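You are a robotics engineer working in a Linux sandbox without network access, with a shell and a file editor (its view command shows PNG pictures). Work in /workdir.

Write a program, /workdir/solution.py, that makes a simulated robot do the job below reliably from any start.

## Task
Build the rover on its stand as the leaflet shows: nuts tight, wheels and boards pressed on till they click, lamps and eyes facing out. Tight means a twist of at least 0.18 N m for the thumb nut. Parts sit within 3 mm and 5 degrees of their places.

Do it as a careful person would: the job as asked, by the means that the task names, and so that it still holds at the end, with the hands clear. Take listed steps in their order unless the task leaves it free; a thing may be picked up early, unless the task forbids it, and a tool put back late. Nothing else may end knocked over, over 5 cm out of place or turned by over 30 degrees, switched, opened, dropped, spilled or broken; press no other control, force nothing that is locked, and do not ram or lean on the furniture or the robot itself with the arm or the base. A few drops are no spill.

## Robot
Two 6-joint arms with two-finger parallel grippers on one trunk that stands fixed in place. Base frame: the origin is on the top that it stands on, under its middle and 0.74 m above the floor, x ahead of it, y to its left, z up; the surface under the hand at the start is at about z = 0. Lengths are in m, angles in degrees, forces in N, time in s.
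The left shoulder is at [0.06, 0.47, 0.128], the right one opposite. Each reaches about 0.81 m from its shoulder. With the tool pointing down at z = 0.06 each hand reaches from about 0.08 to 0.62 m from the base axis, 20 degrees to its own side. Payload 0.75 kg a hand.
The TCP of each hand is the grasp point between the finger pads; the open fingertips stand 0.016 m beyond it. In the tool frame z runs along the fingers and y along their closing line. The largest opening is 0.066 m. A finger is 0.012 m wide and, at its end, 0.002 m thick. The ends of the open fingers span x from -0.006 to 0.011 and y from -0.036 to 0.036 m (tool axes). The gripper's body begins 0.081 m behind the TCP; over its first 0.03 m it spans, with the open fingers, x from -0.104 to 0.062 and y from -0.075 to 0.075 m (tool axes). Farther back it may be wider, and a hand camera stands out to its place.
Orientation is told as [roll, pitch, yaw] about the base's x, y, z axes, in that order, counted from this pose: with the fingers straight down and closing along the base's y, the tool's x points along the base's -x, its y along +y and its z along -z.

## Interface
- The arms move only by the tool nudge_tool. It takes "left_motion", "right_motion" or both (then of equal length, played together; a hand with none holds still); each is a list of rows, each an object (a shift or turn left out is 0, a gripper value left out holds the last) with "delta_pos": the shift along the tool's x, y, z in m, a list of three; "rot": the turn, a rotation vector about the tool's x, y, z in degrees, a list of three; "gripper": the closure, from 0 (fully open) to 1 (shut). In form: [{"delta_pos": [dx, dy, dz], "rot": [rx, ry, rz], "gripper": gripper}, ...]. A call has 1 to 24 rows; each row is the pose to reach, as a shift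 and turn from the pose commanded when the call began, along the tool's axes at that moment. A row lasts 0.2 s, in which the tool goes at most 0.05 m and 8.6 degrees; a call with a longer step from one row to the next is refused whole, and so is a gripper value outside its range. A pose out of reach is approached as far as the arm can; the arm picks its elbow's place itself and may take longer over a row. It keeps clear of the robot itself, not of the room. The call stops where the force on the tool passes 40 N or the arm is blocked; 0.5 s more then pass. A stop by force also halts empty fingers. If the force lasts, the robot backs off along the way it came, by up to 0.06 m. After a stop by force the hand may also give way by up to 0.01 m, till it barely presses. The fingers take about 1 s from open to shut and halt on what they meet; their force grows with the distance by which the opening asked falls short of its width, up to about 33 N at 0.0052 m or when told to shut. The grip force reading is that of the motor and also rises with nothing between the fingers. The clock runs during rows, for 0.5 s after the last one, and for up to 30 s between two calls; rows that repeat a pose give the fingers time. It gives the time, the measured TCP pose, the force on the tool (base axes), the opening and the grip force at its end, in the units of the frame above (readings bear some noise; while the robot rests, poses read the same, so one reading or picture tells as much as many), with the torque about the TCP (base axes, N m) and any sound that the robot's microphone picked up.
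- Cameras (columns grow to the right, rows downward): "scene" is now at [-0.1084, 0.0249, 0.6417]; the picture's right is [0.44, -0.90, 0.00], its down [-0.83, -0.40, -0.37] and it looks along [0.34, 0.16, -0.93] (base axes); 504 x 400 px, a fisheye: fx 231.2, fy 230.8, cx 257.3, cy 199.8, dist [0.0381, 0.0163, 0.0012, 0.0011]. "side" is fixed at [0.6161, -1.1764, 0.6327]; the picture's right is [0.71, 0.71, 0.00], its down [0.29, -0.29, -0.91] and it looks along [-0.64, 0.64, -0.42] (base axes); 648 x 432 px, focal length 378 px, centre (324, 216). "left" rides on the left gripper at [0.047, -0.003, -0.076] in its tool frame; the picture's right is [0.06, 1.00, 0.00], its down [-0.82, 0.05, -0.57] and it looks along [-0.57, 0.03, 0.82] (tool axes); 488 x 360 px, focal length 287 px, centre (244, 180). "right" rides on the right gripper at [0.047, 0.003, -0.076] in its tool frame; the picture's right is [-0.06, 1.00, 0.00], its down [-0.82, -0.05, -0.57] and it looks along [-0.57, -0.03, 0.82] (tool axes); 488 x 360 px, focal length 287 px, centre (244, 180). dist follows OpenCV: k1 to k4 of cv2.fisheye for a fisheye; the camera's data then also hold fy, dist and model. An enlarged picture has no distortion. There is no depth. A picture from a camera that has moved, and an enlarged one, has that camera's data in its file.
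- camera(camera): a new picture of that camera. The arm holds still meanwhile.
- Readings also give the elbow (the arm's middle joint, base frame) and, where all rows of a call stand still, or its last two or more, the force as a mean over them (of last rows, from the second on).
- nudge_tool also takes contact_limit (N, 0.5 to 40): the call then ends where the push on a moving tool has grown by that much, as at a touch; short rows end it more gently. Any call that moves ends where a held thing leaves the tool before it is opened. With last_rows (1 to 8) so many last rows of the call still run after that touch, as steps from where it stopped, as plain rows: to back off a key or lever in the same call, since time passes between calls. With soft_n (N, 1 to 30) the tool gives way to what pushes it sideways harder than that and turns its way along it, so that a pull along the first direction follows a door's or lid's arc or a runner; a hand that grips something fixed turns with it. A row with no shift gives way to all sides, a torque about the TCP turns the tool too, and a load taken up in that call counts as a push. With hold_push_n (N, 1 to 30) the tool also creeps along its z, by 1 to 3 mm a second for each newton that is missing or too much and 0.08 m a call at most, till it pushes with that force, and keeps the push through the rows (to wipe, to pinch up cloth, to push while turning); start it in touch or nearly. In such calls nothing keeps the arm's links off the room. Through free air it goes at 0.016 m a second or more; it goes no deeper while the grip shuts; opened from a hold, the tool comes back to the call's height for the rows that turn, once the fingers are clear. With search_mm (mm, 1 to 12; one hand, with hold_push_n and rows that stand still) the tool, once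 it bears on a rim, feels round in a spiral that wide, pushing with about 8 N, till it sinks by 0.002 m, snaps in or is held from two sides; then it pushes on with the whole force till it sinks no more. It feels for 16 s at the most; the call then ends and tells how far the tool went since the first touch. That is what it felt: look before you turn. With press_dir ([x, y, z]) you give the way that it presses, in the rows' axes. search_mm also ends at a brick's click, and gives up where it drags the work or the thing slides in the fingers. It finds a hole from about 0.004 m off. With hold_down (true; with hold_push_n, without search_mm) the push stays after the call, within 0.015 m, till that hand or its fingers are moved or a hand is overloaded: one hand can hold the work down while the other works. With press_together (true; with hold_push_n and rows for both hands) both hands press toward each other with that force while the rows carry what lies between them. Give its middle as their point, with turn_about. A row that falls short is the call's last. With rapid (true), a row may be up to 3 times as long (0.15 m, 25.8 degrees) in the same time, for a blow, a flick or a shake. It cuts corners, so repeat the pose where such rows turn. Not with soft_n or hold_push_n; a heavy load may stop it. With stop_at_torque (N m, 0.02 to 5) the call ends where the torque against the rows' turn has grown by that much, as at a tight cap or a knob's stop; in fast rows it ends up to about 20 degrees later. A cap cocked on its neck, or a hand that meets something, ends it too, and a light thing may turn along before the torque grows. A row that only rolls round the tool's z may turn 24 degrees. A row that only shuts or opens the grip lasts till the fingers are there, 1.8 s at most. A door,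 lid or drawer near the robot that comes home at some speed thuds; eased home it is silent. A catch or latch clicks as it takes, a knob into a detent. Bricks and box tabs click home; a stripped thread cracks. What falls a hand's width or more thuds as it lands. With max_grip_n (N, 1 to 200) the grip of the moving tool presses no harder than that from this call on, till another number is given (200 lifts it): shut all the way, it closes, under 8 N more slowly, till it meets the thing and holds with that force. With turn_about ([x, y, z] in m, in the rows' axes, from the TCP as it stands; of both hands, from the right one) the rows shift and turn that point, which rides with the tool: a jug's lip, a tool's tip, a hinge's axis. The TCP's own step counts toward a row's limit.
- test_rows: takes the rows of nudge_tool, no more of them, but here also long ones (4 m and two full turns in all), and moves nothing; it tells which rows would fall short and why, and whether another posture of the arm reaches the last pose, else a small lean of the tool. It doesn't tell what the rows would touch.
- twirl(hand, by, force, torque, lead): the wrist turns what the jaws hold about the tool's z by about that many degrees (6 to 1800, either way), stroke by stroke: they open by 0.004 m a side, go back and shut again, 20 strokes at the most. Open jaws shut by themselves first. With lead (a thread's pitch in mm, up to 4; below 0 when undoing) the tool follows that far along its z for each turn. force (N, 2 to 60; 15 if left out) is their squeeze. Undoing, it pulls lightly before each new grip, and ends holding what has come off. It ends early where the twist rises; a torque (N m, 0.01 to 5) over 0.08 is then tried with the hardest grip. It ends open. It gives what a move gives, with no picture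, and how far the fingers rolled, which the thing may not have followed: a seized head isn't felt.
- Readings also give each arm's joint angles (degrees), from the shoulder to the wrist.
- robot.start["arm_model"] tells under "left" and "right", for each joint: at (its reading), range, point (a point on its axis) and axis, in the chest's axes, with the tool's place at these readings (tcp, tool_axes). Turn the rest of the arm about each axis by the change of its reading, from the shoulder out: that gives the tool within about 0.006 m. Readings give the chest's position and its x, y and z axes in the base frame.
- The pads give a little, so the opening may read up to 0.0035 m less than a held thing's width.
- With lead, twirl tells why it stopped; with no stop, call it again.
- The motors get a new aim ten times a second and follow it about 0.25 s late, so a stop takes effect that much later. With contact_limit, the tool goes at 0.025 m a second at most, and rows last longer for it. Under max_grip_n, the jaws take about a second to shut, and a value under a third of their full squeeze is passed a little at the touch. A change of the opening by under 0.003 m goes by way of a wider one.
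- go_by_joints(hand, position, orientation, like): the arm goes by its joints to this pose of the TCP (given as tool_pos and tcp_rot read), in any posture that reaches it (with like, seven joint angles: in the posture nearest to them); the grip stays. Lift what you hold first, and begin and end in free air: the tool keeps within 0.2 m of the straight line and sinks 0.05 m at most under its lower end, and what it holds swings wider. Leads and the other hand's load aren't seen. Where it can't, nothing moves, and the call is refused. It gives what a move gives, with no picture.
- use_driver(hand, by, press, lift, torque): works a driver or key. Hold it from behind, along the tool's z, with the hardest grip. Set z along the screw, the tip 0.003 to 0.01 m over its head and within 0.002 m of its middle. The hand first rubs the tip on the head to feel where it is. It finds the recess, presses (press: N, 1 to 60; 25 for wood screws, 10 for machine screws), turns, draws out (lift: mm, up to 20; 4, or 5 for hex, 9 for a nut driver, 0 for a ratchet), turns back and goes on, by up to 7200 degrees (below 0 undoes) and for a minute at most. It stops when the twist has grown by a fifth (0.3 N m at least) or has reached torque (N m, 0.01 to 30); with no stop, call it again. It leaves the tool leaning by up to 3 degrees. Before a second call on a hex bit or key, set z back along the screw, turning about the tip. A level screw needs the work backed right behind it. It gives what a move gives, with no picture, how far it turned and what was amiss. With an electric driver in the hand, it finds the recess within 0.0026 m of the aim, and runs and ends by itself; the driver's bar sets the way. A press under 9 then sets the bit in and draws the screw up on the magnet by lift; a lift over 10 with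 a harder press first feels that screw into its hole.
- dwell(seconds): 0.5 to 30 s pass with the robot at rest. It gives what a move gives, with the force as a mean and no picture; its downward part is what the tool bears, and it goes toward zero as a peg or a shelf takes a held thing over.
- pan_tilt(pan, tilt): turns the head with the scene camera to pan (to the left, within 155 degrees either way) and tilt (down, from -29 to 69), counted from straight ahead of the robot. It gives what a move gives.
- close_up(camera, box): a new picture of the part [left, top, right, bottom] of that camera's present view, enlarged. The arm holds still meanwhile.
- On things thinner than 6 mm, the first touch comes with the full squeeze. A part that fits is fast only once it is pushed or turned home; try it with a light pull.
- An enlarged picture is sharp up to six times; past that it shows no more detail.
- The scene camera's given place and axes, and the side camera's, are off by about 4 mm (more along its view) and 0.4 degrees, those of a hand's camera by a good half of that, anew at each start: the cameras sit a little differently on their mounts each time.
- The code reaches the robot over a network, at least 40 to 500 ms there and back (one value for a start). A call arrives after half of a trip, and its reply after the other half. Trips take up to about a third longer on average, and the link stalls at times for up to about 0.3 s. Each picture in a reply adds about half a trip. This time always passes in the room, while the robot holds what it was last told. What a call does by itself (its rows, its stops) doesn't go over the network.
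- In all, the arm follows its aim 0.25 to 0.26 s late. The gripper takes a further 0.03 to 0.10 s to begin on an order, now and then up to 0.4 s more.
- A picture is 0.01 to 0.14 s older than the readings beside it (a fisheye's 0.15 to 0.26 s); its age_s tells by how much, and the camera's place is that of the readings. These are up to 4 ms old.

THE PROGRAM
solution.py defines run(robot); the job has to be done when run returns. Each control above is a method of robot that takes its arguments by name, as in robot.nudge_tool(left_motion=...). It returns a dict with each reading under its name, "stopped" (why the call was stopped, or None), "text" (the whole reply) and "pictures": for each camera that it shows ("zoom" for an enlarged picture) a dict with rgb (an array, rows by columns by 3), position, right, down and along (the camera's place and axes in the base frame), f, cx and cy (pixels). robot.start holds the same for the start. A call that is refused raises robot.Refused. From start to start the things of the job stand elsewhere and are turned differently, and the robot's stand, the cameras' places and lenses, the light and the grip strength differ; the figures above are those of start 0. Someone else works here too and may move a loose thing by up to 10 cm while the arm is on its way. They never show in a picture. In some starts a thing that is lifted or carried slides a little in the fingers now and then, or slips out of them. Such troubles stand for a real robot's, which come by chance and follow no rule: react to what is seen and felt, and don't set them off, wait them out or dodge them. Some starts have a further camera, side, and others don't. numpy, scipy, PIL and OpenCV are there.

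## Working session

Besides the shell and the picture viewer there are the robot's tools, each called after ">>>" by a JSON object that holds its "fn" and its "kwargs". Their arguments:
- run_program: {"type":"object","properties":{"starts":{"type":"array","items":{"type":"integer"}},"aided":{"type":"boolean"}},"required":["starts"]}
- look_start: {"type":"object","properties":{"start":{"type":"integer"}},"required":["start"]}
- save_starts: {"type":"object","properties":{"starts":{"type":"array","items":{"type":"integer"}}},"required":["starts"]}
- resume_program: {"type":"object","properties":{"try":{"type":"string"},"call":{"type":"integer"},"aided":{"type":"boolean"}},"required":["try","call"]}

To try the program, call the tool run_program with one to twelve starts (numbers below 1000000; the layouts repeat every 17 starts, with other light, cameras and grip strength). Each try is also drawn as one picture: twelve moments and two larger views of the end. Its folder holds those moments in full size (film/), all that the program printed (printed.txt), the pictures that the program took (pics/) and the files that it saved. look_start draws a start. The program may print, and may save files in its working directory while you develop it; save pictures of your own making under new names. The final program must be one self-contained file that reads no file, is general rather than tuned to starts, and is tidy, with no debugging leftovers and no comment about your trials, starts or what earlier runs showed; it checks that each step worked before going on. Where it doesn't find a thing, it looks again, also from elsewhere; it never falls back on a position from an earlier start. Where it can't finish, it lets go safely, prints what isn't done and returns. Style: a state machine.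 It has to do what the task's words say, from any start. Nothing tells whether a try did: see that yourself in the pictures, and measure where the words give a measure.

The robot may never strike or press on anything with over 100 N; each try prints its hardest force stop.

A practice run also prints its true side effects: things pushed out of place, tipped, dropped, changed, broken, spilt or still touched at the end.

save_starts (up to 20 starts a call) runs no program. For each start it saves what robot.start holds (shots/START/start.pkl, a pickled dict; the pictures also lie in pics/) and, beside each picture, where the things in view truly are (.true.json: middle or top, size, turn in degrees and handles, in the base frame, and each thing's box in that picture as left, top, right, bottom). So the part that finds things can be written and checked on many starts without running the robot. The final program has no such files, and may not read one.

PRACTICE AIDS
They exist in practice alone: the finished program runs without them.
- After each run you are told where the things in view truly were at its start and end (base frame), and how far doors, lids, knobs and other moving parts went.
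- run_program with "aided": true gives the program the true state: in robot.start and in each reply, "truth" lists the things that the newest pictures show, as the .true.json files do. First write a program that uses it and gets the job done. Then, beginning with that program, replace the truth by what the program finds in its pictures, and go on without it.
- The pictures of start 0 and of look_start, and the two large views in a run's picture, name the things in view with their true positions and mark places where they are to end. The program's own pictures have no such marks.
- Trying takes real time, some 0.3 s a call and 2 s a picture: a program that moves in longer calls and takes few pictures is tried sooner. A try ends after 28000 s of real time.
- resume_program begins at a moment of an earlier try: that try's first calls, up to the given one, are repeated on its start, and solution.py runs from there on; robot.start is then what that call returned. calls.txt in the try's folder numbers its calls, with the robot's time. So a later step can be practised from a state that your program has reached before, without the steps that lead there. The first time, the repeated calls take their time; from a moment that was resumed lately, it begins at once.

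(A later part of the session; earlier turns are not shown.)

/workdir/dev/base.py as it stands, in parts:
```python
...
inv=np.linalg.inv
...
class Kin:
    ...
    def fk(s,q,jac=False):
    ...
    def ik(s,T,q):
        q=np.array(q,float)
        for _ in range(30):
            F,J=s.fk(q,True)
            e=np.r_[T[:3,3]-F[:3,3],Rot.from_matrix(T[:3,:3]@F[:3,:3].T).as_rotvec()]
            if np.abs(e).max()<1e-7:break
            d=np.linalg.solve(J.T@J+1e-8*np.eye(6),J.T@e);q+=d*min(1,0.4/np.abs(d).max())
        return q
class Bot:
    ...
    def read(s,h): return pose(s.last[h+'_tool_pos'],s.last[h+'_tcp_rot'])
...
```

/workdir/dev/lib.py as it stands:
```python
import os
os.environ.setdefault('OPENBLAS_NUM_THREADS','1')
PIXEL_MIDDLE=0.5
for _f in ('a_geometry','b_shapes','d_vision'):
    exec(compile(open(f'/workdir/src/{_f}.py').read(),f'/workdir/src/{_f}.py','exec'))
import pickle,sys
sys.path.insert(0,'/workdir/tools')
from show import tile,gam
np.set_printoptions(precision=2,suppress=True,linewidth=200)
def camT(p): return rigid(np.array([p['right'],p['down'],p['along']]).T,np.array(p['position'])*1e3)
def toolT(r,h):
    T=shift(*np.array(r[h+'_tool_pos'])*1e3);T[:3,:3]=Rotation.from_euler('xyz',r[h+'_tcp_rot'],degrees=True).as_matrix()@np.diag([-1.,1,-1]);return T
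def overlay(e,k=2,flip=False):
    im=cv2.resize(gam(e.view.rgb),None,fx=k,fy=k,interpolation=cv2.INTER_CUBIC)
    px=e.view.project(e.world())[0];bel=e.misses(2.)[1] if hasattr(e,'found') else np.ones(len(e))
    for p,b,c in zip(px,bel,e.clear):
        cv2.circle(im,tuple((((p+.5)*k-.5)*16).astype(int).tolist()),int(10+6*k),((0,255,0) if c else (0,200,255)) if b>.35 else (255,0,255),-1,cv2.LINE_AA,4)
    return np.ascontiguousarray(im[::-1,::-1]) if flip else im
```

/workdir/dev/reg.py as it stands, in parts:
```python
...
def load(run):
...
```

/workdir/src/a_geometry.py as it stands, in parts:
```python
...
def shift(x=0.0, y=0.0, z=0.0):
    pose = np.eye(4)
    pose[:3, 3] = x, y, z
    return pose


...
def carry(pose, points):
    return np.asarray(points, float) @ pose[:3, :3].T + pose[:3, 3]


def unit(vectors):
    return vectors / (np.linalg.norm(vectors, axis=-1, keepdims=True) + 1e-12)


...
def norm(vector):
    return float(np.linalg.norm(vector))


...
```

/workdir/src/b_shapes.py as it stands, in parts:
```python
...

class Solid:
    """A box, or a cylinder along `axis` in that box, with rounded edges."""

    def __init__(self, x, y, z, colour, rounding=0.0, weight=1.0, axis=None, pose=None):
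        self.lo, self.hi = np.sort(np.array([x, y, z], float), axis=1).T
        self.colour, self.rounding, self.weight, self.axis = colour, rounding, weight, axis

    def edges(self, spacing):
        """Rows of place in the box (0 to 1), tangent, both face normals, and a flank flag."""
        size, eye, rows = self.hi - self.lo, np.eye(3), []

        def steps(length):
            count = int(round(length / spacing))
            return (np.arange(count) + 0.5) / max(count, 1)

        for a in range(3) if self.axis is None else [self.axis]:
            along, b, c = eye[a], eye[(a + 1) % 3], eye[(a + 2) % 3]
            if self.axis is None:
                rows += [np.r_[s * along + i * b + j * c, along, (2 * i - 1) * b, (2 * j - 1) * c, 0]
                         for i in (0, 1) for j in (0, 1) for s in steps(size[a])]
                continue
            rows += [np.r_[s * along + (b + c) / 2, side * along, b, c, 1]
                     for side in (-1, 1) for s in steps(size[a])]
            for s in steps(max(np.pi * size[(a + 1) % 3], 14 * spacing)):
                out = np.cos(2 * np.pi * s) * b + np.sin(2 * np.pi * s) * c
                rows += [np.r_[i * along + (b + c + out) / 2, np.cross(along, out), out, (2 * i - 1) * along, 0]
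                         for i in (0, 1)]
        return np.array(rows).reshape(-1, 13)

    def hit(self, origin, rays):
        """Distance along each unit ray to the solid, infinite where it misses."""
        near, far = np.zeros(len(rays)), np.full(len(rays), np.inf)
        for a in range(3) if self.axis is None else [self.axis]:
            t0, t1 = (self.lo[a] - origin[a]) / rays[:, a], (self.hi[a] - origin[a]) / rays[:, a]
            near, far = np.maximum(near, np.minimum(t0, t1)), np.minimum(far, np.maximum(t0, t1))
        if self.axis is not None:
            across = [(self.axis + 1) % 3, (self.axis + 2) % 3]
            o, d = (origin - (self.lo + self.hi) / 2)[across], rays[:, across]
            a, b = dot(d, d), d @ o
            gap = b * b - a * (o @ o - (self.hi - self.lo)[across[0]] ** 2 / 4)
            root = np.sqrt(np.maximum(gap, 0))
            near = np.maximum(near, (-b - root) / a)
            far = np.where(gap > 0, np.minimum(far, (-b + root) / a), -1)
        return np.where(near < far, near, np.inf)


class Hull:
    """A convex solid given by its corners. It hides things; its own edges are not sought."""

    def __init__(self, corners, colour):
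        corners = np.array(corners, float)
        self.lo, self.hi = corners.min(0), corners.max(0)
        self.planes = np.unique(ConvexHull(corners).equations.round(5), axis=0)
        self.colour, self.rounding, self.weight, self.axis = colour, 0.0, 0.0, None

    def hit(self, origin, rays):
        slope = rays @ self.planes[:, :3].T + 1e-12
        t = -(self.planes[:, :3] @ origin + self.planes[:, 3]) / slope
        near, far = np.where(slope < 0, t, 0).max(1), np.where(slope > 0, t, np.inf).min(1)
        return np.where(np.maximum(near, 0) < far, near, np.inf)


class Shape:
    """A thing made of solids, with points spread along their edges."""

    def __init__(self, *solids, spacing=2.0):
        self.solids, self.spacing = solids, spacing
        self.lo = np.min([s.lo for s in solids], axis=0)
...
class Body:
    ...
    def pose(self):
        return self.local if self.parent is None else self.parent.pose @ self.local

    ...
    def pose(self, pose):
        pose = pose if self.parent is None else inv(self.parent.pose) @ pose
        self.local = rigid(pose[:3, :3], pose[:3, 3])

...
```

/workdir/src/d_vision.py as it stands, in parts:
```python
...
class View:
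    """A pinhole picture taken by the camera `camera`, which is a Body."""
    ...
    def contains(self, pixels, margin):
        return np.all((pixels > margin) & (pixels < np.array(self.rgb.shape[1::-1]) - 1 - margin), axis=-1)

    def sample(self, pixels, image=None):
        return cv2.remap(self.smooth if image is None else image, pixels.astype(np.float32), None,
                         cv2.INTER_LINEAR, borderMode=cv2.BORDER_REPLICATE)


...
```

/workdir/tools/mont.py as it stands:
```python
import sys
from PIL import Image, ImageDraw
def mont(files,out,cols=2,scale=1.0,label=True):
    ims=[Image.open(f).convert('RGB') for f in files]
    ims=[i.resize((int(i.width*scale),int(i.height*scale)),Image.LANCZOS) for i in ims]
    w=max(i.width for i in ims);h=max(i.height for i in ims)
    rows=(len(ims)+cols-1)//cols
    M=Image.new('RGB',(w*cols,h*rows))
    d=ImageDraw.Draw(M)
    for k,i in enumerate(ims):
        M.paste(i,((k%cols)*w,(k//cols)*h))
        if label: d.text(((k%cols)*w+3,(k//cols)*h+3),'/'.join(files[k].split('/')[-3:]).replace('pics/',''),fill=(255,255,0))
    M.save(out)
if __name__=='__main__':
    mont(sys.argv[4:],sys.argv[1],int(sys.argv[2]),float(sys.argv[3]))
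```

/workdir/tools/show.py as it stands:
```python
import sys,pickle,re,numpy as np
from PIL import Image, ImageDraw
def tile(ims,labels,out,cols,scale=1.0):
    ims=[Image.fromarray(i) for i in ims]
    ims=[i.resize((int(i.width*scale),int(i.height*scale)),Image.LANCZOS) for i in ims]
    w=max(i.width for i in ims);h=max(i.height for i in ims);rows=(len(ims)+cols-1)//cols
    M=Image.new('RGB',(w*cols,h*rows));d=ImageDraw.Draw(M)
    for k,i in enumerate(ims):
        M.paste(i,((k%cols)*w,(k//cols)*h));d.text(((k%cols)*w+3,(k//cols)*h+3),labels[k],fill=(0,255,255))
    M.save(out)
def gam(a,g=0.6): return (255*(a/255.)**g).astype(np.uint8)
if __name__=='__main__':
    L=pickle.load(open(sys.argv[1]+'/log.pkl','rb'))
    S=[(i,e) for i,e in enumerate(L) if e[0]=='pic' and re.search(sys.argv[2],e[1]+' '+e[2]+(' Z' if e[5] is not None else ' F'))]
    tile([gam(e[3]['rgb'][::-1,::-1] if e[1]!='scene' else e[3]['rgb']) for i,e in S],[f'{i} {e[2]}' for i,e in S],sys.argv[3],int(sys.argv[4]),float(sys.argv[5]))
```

View /workdir/tmp/a.png

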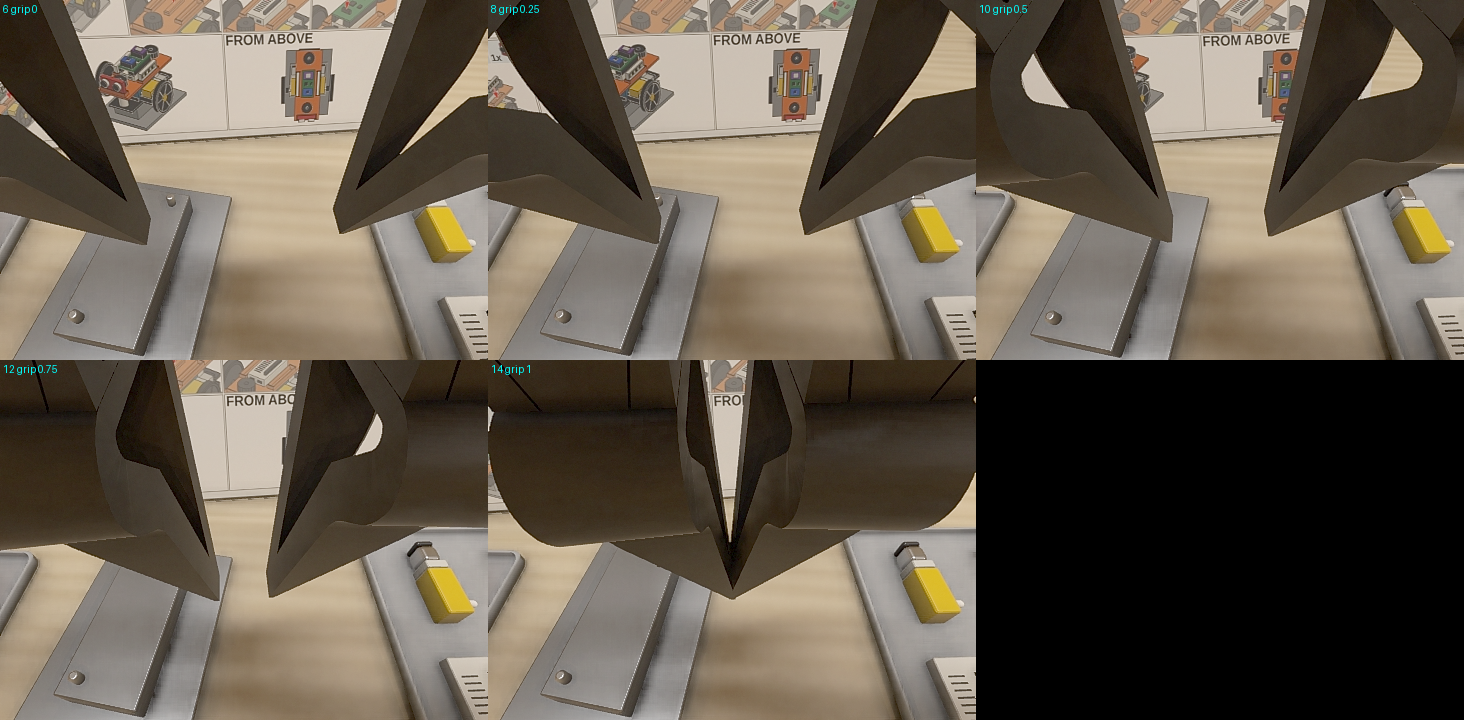

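View /workdir/tmp/b.png

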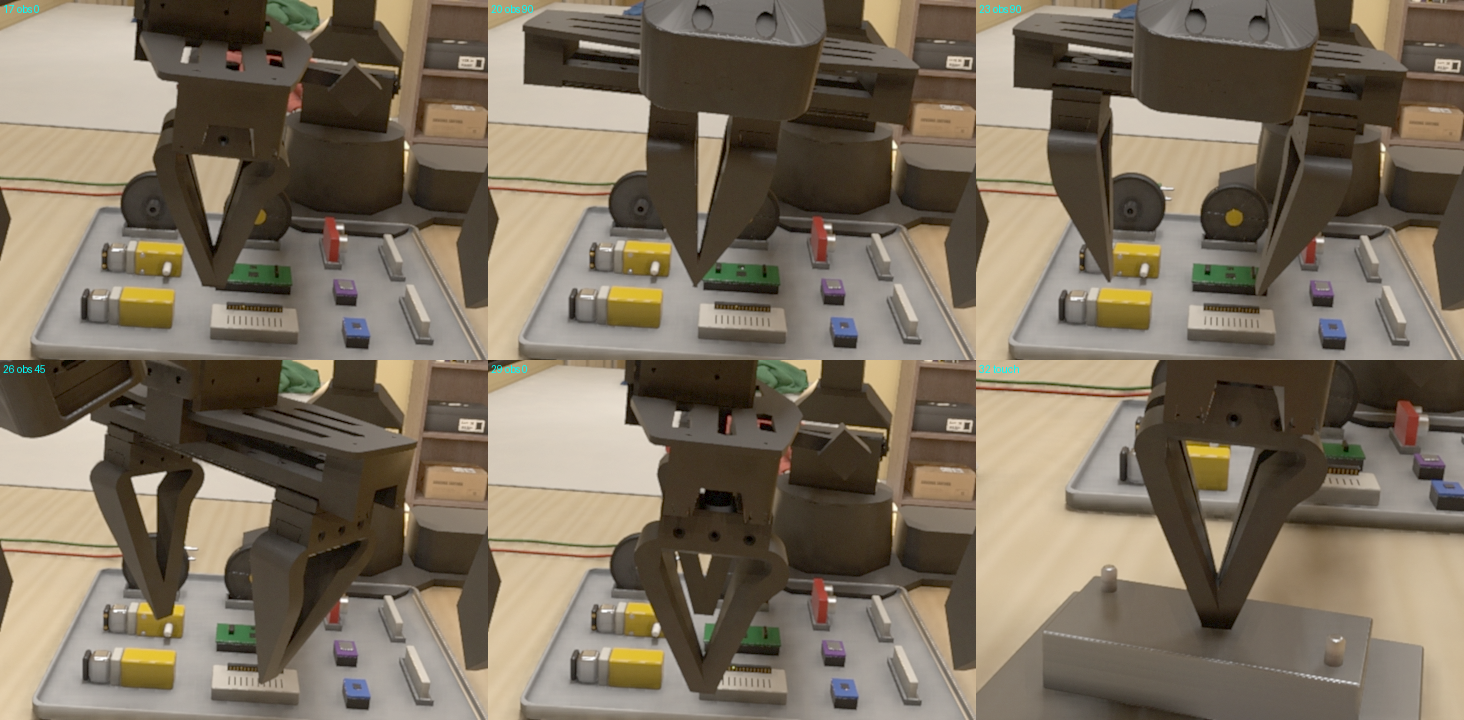

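```bash
cd /workdir; python3 - <<'E'
import re
s=open('src/b_shapes.py').read()
old=s[s.index('class Hull:'):s.index('    def hit(self, origin, rays):\n        slope')]
new='''class Hull:
    """A convex solid given by its corners."""

    def __init__(self, corners, colour, weight=1.0):
        self.hull = ConvexHull(np.array(corners, float))
        self.lo, self.hi = self.hull.min_bound, self.hull.max_bound
        self.planes = np.unique(self.hull.equations.round(5), axis=0)
        self.colour, self.rounding, self.weight = colour, 0.0, weight

    def edges(self, spacing):
        hull, rows = self.hull, []
        for face, others in enumerate(hull.neighbors):
            for corner, other in enumerate(others):
                normals = hull.equations[[face, other], :3]
                if other > face and dot(*normals) < 0.95:
                    a, b = hull.points[np.delete(hull.simplices[face], corner)]
                    rows += [np.r_[(a + s * (b - a) - self.lo) / (self.hi - self.lo), unit(b - a), normals.ravel(), 0]
                             for s in spread(norm(b - a), spacing)]
        return np.array(rows)

'''
s=s.replace(old,new)
s=s.replace('''
        def steps(length):
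            count = int(round(length / spacing))
            return (np.arange(count) + 0.5) / max(count, 1)

''','')
s=s.replace('steps(size[a])','spread(size[a], spacing)').replace('steps(max(np.pi * size[(a + 1) % 3], 14 * spacing))','spread(max(np.pi * size[(a + 1) % 3], 14 * spacing), spacing)').replace(', axis=None, pose=None',', axis=None')
s=s.replace('class Solid:','''def spread(length, spacing):
    """Places from 0 to 1, evenly along a length."""
    count = int(round(length / spacing))
    return (np.arange(count) + 0.5) / max(count, 1)


class Solid:''')
open('src/b_shapes.py','w').write(s)
E
sed -n 1,40p src/b_shapes.py
cat > dev/fing.py <<'E'
from lib import *
from scipy.optimize import least_squares
L=pickle.load(open('/workdir/runs/007_start5/log.pkl','rb'));st=L[0][1]
print([e for e in L if e[0]=='move'][3][3]['text'])
mount=inv(toolT(st,'right'))@camT(st['pictures']['right'])
pics=[e for e in L if e[0]=='pic' and 'grip' in e[2]]
# lines: tip half width, thickness, slopes
def lines(p):
    a,t,fx,nx,iy,oy,ox=p[3:10]
    A,B,C=np.array([-a,0,16]),np.array([a,0,16]),np.array([a,t,16])
    return [(A,A+60*np.array([-fx,iy,-1]),30),(A,B,5),(C,C+25*np.array([ox,oy,-1]),20),(B+6*np.array([nx,iy,-1]),B+24*np.array([nx,iy,-1]),8),(B,C,2)]
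def proj(p,e):
    cam=shift(*p[:3])@mount;out=[]
    for s in(1,-1):
        for a,b,n in lines(p):
            P=a+((np.arange(n)+.5)/n)[:,None]*(b-a);P=np.vstack([P,P+.01*(b-a)]);P[:,1]=s*(P[:,1]+e[4]['right_gripper_width']*500+p[10])
            X=carry(inv(cam),P);u=e[3]['f']*X[:,:2]/X[:,2:]+[243.5,179.5];out.append(np.c_[u[:n],unit(u[n:]-u[:n])[:,::-1]*[1,-1]])
    return np.vstack(out)
picks={0:[((150,218),(147,244),(70,0),(0,203)),((333,208),(340,234),(408,0),(487,184))],3:[((219,213),(219,241),(174,0),(65,185)),((266,211),(270,238),(293,0),(428,167))]}
def r0(p):
    r=[]
    for k,v in picks.items():
        e=pics[k];cam=shift(*p[:3])@mount
        for s,q in zip((1,-1),v):
            q=np.array([487,359])-np.array(q)
            def pr(P): P=P.copy();P[1]=s*(P[1]+e[4]['right_gripper_width']*500+p[10]);X=carry(inv(cam),P);return 287.1*X[:2]/X[2]+[243.5,179.5]
            l=lines(p);r+=list(pr(l[1][0])-q[0])+list(pr(l[1][1])-q[1])
            for i,j in((0,2),(2,3)):
                a,b=pr(l[i][0]),pr(l[i][1]);d=unit(b-a);r.append(d[0]*(q[j]-a)[1]-d[1]*(q[j]-a)[0])
    return np.r_[r,(p-p0)*[.1,.1,.1,.1,3,3,30,3,3,30,1]]
p0=np.array([0,0,0,5,2,.3,.45,.06,.4,.45,0]);p=least_squares(r0,p0).x;print(p)
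for reach in(8,5,3,2):
    obs=[]
    for e in pics:
        v=View(e[3]['rgb'],287,244,180,None);u=proj(p,e);stp=np.arange(-reach-1,reach+1.1,.25)
        pr=v.sample(u[:,None,:2]+stp[None,:,None]*u[:,None,2:]).mean(-1);g=np.abs(pr[:,8:]-pr[:,:-8])/(pr[:,4:-4]+20)**.0
        obs.append((u[:,:2]+stp[4:-4][g.argmax(1)][:,None]*u[:,2:],u[:,2:],v.contains(u[:,:2],3)*np.minimum(1,g.max(1)/10)))
    o=least_squares(lambda p:np.concatenate([dot(proj(p,e)[:,:2]-a,n)*w for e,(a,n,w) in zip(pics,obs)]),p,loss='cauchy',f_scale=.5);p=o.x;print(p.round(3).tolist(),np.median(abs(o.fun)))
ims=[]
for e in pics[:4]:
    im=cv2.resize(gam(e[3]['rgb'],.45),None,fx=2,fy=2)
    for u in proj(p,e): cv2.circle(im,tuple((u[:2]*2+1).astype(int).tolist()),1,(0,255,0),-1)
    ims.append(np.ascontiguousarray(im[::-1,::-1]))
tile(ims[2:],['']*4,'/workdir/tmp/a.png',2,.85)
E
cd dev; python3 fing.py
cat > stiff.py <<'E'
from lib import *
from base import Kin,pose
import glob
for run in('004_start10','004_start5','007_start5'):
  L=pickle.load(open(f'/workdir/runs/{run}/log.pkl','rb'));st=L[0][1]
  for h in('left','right'):
    K=Kin(st['arm_model'][h],np.array(st['chest position']));D=[];T=[];S=[];qp=None
    for e in L:
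        if e[0]!='move' or e[1]!=h: continue
        r=e[3]
        if r['stopped'] or 'reach' in r['text']: break
        q=K.ik(pose(r[h+'_tool_pos'],r[h+'_tcp_rot']),np.radians(np.array(r[h+'_joint angles'])[[0,1,3,4,5,6]]));qc=K.ik(e[2],q)
        J=K.fk(q,True)[1];D.append(np.degrees(qc-q));T.append(J.T@np.r_[r[h+'_ft_force'],r[h+'_wrist_torque']]);S.append(np.degrees(q-(q if qp is None else qp)));qp=q
    D,T,S=map(np.array,(D,T,S))
    if len(D)<4: continue
    k=np.array([np.polyfit(D[:,j],T[:,j],1) for j in range(6)]);print(run,h,len(D),'k',k[:,0],'b',k[:,1],'res',np.array([(T[:,j]-np.polyval(k[j],D[:,j])).std() for j in range(6)]))
    print('   lag+',np.array([np.median(D[S[:,j]>1,j]) for j in range(6)]),'lag-',np.array([np.median(D[S[:,j]<-1,j]) for j in range(6)]))
    if run=='007_start5' or run=='004_start10' and h=='right':
        for d,t,s in list(zip(D,T,S))[:14]: print(s.round(0),d,t)
E
python3 stiff.py 2>/dev/null
```

```text
# ---------------------------------------------------------------- shapes

def spread(length, spacing):
    """Places from 0 to 1, evenly along a length."""
    count = int(round(length / spacing))
    return (np.arange(count) + 0.5) / max(count, 1)


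class Solid:
    """A box, or a cylinder along `axis` in that box, with rounded edges."""

    def __init__(self, x, y, z, colour, rounding=0.0, weight=1.0, axis=None):
        self.lo, self.hi = np.sort(np.array([x, y, z], float), axis=1).T
        self.colour, self.rounding, self.weight, self.axis = colour, rounding, weight, axis

    def edges(self, spacing):
        """Rows of place in the box (0 to 1), tangent, both face normals, and a flank flag."""
        size, eye, rows = self.hi - self.lo, np.eye(3), []
        for a in range(3) if self.axis is None else [self.axis]:
            along, b, c = eye[a], eye[(a + 1) % 3], eye[(a + 2) % 3]
            if self.axis is None:
                rows += [np.r_[s * along + i * b + j * c, along, (2 * i - 1) * b, (2 * j - 1) * c, 0]
                         for i in (0, 1) for j in (0, 1) for s in spread(size[a], spacing)]
                continue
            rows += [np.r_[s * along + (b + c) / 2, side * along, b, c, 1]
                     for side in (-1, 1) for s in spread(size[a], spacing)]
            for s in spread(max(np.pi * size[(a + 1) % 3], 14 * spacing), spacing):
                out = np.cos(2 * np.pi * s) * b + np.sin(2 * np.pi * s) * c
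                rows += [np.r_[i * along + (b + c + out) / 2, np.cross(along, out), out, (2 * i - 1) * along, 0]
                         for i in (0, 1)]
        return np.array(rows).reshape(-1, 13)

    def hit(self, origin, rays):
        """Distance along each unit ray to the solid, infinite where it misses."""
        near, far = np.zeros(len(rays)), np.full(len(rays), np.inf)
        for a in range(3) if self.axis is None else [self.axis]:
            t0, t1 = (self.lo[a] - origin[a]) / rays[:, a], (self.hi[a] - origin[a]) / rays[:, a]
            near, far = np.maximum(near, np.minimum(t0, t1)), np.minimum(far, np.maximum(t0, t1))
clock: 8.0
left_tool_pos: [0.1636, 0.154, 0.239]
left_tcp_rot: [0.9, -36.0, -90.3]
left_ft_force: [2.8, -2.9, 3.7]
left_wrist_torque: [0.22, 0.01, -0.09]
left_gripper_width: 0.0659
left_finger_force: 0.0
left_joint angles: [63.0, -25.7, 0.0, 120.2, 18.5, 53.8, -33.9]
left_elbow: [0.0243, 0.5359, 0.4228]
right_tool_pos: [0.1719, -0.0515, 0.139]
right_tcp_rot: [-0.5, -0.2, 0.1]
right_ft_force: [-1.4, -4.3, -1.0]
right_wrist_torque: [0.14, 0.03, -0.01]
right_gripper_width: 0.066
right_finger_force: 0.0
right_joint angles: [75.2, 16.2, 0.0, 85.4, -0.2, 78.8, 75.1]
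right_elbow: [0.0916, -0.3353, 0.3996]
left joints allow a turn about the tool's z of: [140.0, -210.0]
chest position: [-0.0001, 0.0003, 0.1279]
chest axes: [[1.0, 0.0, 0.0], [0.0, 1.0, 0.0], [0.0, 0.0, 1.0]]
head pan, tilt: [19.7, 66.5]
[-1.05 -0.16 -0.58  5.09  1.84  0.3   0.45  0.07  0.45  0.19  0.41]
[-1.724, -0.609, 0.478, 5.016, 1.385, 0.307, 0.351, 0.073, 0.339, 0.234, 0.064] 0.44861678694325774
[-1.621, -0.56, 0.302, 5.083, 1.224, 0.339, 0.356, 0.09, 0.34, 0.233, 0.12] 0.39038747582901
[-1.725, -0.57, 0.507, 5.072, 1.209, 0.343, 0.36, 0.091, 0.352, 0.229, 0.075] 0.4143539777955322
[-1.668, -0.574, 0.425, 5.088, 1.29, 0.338, 0.359, 0.09, 0.343, 0.231, 0.083] 0.40354404559774093
004_start10 left 4 k [-0.36 -0.25 -3.81  0.09  2.99 -0.02] b [-0.07  0.01 -0.59 -0.1  -0.29  0.01] res [0.24 0.18 0.38 0.06 0.33 0.01]
   lag+ [-0.24 -0.38  0.38  0.9    nan -0.27] lag- [  nan -1.76 -0.71  0.44 -0.31 -0.91]
004_start10 right 30 k [-0.17 -0.01 -4.12 -0.29  2.24 -0.09] b [-0.09  0.31  0.44  0.14  0.46 -0.01] res [0.22 0.49 1.32 0.11 1.33 0.03]
   lag+ [0.12 0.03 0.39 0.67 0.05 0.1 ] lag- [-0.02 -0.83 -0.31  0.38 -0.38 -0.32]
[0. 0. 0. 0. 0. 0.] [0.09 0.5  0.33 0.4  0.02 0.02] [-0.2  -0.76 -0.64 -0.04  0.18  0.  ]
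[ 19.  -7.  10. -10.   3. -20.] [ 0.03 -0.82  0.5   0.01  0.22 -0.5 ] [-0.32  0.3  -2.09  0.17 -1.64  0.04]
[ 27.  -2.   2. -13.   1. -22.] [ 0.1  -0.84  0.21  0.41  0.06 -0.44] [-0.2   0.31 -2.01 -0.21 -1.    0.02]
[-30. -27.  29.   9. -44. -34.] [ 0.42 -0.2   0.29  0.51 -0.38  0.53] [-0.01 -0.23 -1.75  0.04 -0.87 -0.04]
[ 65.  19. -11. -21.   9. 164.] [ 0.18  0.29 -1.02  0.89  0.21  0.06] [-0.35  0.27  1.76 -0.03  0.74 -0.01]
[-24.  18. -20.   1.  10.  19.] [ 0.04  0.03 -0.31  0.71  0.02  0.11] [-0.61  0.24  1.98 -0.19  1.01 -0.03]
[-20.  11. -16.   8.   8.  21.] [-0.02 -0.05 -0.15  0.65  0.05  0.2 ] [-0.29  0.59  2.47 -0.1   1.14 -0.01]
[ -3.  -9.  -9.   5.   0. -94.] [-0.23 -1.17 -0.38  0.65  0.18 -0.19] [-0.19  1.77  0.72 -0.17 -0.62 -0.04]
[  6.  11.  -0.  -0. -12.   6.] [ 0.16  0.36 -0.62  0.66 -0.33  0.17] [ 0.16  0.63  2.86  0.03  1.91 -0.03]
[-0.  0. -0.  0. -0. -0.] [ 0.17  0.32 -0.53  0.64 -0.27  0.19] [-0.33  0.36  2.57 -0.22  1.86 -0.08]
[ 0.  0. -0.  0.  0.  0.] [ 0.2   0.21 -0.4   0.73 -0.03  0.27] [-0.44  0.37  2.42 -0.28  1.56 -0.02]
[ 0.  0. -0.  0.  0.  1.] [ 0.01  0.12 -0.38  1.   -0.08 -0.3 ] [-0.01  0.36  2.53 -0.03  1.53 -0.03]
[ 0.  1. -1.  1.  1.  0.] [ 0.16 -0.12 -0.12  0.66 -0.32 -0.07] [-0.07  0.37  2.62 -0.1   1.62 -0.01]
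[ 0.  0. -0.  0. -0.  0.] [ 0.02  0.07 -0.32  0.95 -0.02 -0.11] [ 0.29  0.83  3.05  0.03  1.73 -0.07]
004_start5 left 4 k [ 0.3  -0.43 -4.35 -0.25  0.64  0.  ] b [ 0.03  0.06 -2.27  0.22 -0.78  0.02] res [0.22 0.13 1.14 0.03 0.69 0.03]
   lag+ [-0.   -0.49 -0.48  1.   -0.01 -0.14] lag- [  nan -1.04 -0.7   0.44  0.19 -0.65]
004_start5 right 30 k [-0.01  0.38 -4.39 -0.34  2.91 -0.02] b [-0.05  0.42  0.32  0.16  0.61 -0.01] res [0.22 0.62 1.89 0.12 1.75 0.03]
   lag+ [ 0.02  0.06  0.37  0.71  0.15 -0.11] lag- [-0.25 -0.78 -0.46  0.16 -0.52 -0.12]
007_start5 right 13 k [ 0.   -0.54 -1.42 -0.3  -3.72  0.01] b [-0.09 -0.13  1.05  0.12 -0.57  0.  ] res [0.21 0.62 1.64 0.11 0.6  0.02]
   lag+ [ 0.17 -0.16   nan   nan   nan  0.22] lag- [  nan   nan  0.     nan -0.46 -0.51]
[0. 0. 0. 0. 0. 0.] [-0.1   0.35  0.29  0.14 -0.47 -0.12] [-0.11 -0.73 -1.21  0.01 -0.06 -0.02]
[  9.  28. -22.  -0.  -5.   9.] [ 0.17  0.09 -0.32  0.23 -0.22  0.22] [-0.3   0.72  2.53 -0.02  1.34  0.01]
[ 0.  0. -0. -0.  0.  0.] [ 0.14 -0.16  0.04  0.33 -0.31  0.18] [-0.52  0.    1.34 -0.13  0.88  0.05]
[-0.  0. -0.  0.  0. -0.] [ 0.18 -0.21  0.09  0.26 -0.44  0.23] [0.01 0.97 3.17 0.08 1.63 0.02]
[ 0. -0.  0. -0. -0.  0.] [ 0.16 -0.16  0.07  0.37 -0.11  0.18] [ 0.11 -0.83 -1.42  0.15 -0.44  0.03]
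[ 0.  0.  0. -0.  0.  0.] [ 0.16 -0.18  0.07  0.4  -0.2   0.18] [-0.31 -0.17  0.63 -0.03  0.35 -0.01]
[ 0.  0. -0. -0.  0.  0.] [ 0.15 -0.23  0.19  0.43 -0.36  0.16] [-0.16  0.4   2.24 -0.02  1.27 -0.01]
[ 0.  0. -0.  0.  0.  0.] [ 0.14 -0.27  0.26  0.43 -0.4   0.15] [ 0.06 -0.09  1.56  0.12  1.03  0.01]
[  0.   0.   0.   0.  -0. -89.] [ 0.05 -0.29  0.21  0.32 -0.36 -0.51] [ 0.04 -0.55  0.03  0.11  0.29  0.01]
[-0. -0.  0. -0. -0. -1.] [ 0.05 -0.28  0.16  0.33 -0.31 -0.01] [ 0.25 -0.09  0.96  0.21  0.59  0.  ]
[ 0.  0.  0. -0. -0. 45.] [ 0.01 -0.34  0.12  0.48 -0.16  0.22] [ 0.12 -0.2  -0.04 -0.07  0.06 -0.03]
[-0.  0. -0.  0. -0. 45.] [ 0.02 -0.35  0.13  0.43 -0.18  0.24] [-0.18 -0.86 -1.87 -0.18 -0.86 -0.01]
[ -1.  19. -17.  -0.  -1.  -1.] [-0.24 -0.41  0.33  0.55 -0.7  -0.16] [-0.25  1.12  3.38 -0.08  2.15 -0.01]
```

View /workdir/tmp/a.png

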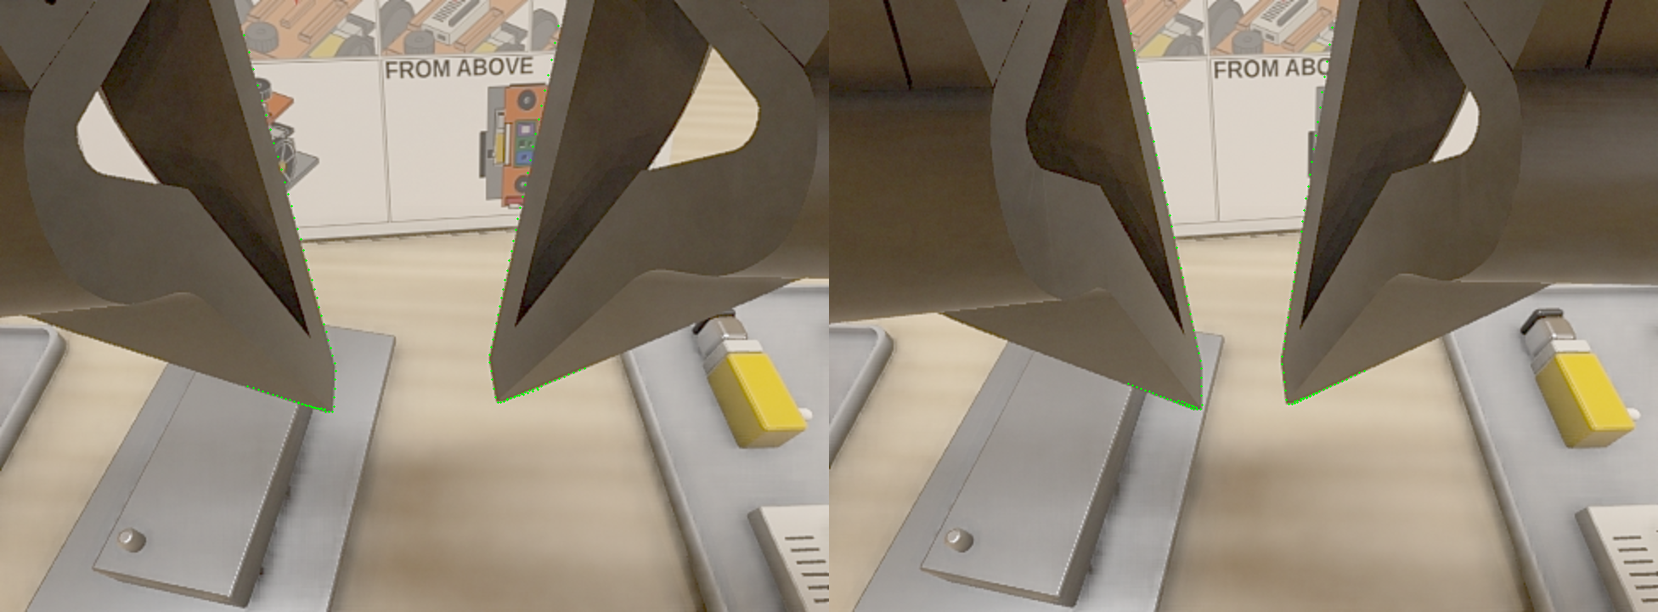

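```bash
cd /workdir/dev; sed -i 's/    a,t,fx,nx,iy,oy,ox=p\[3:10\]/    a,t,fx,nx,iy,oy,ox=p[3:10];ox=nx/; s/C+25\*np.array/C+42*np.array/; /^print(\[e for/d' fing.py; python3 fing.py | tail -2
python3 - <<'E'
import pickle
for i in range(17):
    s=pickle.load(open(f'/workdir/shots/{i}/start.pkl','rb'));print(i,s['left_tool_pos'],s['left_tcp_rot'],s['right_tool_pos'],s['right_tcp_rot'],s['head pan, tilt'],s['chest position'],s['pictures']['scene']['position'],s['pictures']['scene']['rgb'][150:300,150:400].mean((0,1)).round())
E
cd ..; python3 tools/mont.py tmp/a.png 4 .8 $(for i in 1 2 3 4 6 7 8 9 11 12 13 14; do echo shots/$i/pics/000_scene.png; done)
```

```text
[-1.793, -0.605, 0.638, 5.009, 1.467, 0.317, 0.205, 0.079, 0.418, 1.8, 0.026] 0.38051743883912503
[-1.798, -0.6, 0.611, 4.979, 1.575, 0.313, 0.207, 0.077, 0.411, 1.97, 0.015] 0.31794397570309274
0 [0.3954, 0.4696, 0.2034] [0.1, 0.8, 0.0] [0.3089, -0.4391, 0.3289] [0.0, 0.6, 0.1] [25.8, 68.0] [0.0001, 0.0, 0.1279] [-0.1084  0.0249  0.6417] [115. 100.  80.]
1 [0.3959, 0.4706, 0.2442] [-0.1, 0.8, 0.0] [0.3672, -0.4055, 0.25] [-0.3, 0.7, 0.0] [10.4, 68.8] [-0.0, 0.0001, 0.1279] [-0.1046  0.0102  0.641 ] [114.  97.  79.]
2 [0.3957, 0.47, 0.2433] [0.2, 0.8, -0.1] [0.287, -0.3578, 0.2492] [-0.3, 0.6, 0.1] [11.7, 68.8] [-0.0001, -0.0, 0.128] [-0.1049  0.0114  0.6411] [130. 111.  88.]
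3 [0.3961, 0.4709, 0.2767] [-0.1, 0.9, 0.0] [0.3384, -0.3581, 0.2836] [-0.3, 0.6, 0.3] [-27.0, 68.8] [0.0001, 0.0002, 0.1281] [-0.1098 -0.0256  0.641 ] [128. 106.  82.]
4 [0.3952, 0.4709, 0.2035] [-0.1, 0.8, 0.0] [0.3552, -0.43, 0.3115] [0.0, 0.6, 0.1] [7.3, 57.6] [-0.0001, -0.0001, 0.1279] [-0.0906  0.0088  0.6535] [162. 132. 102.]
5 [0.3954, 0.4706, 0.2032] [-0.1, 0.8, 0.0] [0.2863, -0.3042, 0.3451] [-0.3, 0.6, 0.2] [19.7, 66.5] [-0.0001, 0.0003, 0.1279] [-0.1042  0.0201  0.6433] [132. 113.  90.]
6 [0.3966, 0.469, 0.274] [0.1, 0.9, -0.1] [0.3541, -0.4669, 0.2793] [0.0, 0.6, 0.0] [-21.9, 68.8] [0.0, 0.0001, 0.1278] [-0.1077 -0.021   0.641 ] [123. 104.  81.]
7 [0.2882, -0.0056, 0.2162] [0.9, 0.4, -0.3] [0.3728, -0.4458, 0.2625] [-0.1, 0.7, 0.1] [22.4, 68.8] [0.0, -0.0001, 0.1279] [-0.1079  0.0214  0.641 ] [119.  95.  73.]
8 [0.2882, -0.0064, 0.2157] [1.0, 0.5, -0.3] [0.3135, -0.3685, 0.299] [-0.3, 0.6, 0.1] [-2.5, 48.9] [0.0, -0.0, 0.128] [-0.0812 -0.0034  0.6648] [119. 102.  80.]
9 [0.3957, 0.4694, 0.2401] [0.1, 0.8, 0.0] [0.3683, -0.4383, 0.2458] [0.0, 0.7, 0.0] [16.6, 53.9] [0.0, 0.0, 0.1281] [-0.0892  0.0211  0.658 ] [152. 130. 105.]
10 [0.3959, 0.4714, 0.2494] [0.0, 0.8, 0.1] [0.294, -0.3327, 0.2544] [-0.2, 0.7, -0.2] [17.3, 68.8] [0.0, -0.0, 0.1279] [-0.1062  0.0167  0.6411] [126. 103.  79.]
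11 [0.3955, 0.4697, 0.2351] [0.1, 0.9, 0.0] [0.2681, -0.3767, 0.2405] [-0.3, 0.5, 0.1] [4.2, 68.8] [0.0, 0.0, 0.128] [-0.1038  0.004   0.6411] [127. 111.  91.]
12 [0.3964, 0.4707, 0.2707] [-0.1, 0.9, 0.0] [0.3032, -0.4417, 0.2759] [0.0, 0.7, 0.1] [-19.9, 68.8] [0.0001, 0.0001, 0.1281] [-0.107  -0.0192  0.6411] [131. 111.  87.]
13 [0.3965, 0.4691, 0.2608] [0.1, 0.8, -0.1] [0.366, -0.4061, 0.2655] [-0.3, 0.6, 0.0] [-8.6, 68.8] [-0.0001, 0.0001, 0.128] [-0.1043 -0.0085  0.6411] [131. 111.  89.]
14 [0.2879, -0.0068, 0.2157] [0.9, 0.5, -0.3] [0.3694, -0.4303, 0.3063] [-0.2, 0.8, 0.1] [13.5, 68.8] [-0.0001, -0.0002, 0.1279] [-0.1052  0.0131  0.6411] [120. 101.  81.]
15 [0.3949, 0.4709, 0.2031] [0.2, 0.9, -0.1] [0.3348, -0.3594, 0.3203] [-0.4, 0.6, 0.0] [-1.7, 68.8] [-0.0, -0.0001, 0.128] [-0.1036 -0.0017  0.6411] [129. 109.  86.]
16 [0.2881, -0.008, 0.2158] [0.8, 0.4, -0.2] [0.3711, -0.3901, 0.2999] [-0.3, 0.7, 0.2] [-20.4, 68.8] [-0.0001, 0.0, 0.1279] [-0.1072 -0.0197  0.6411] [138. 112.  87.]
```

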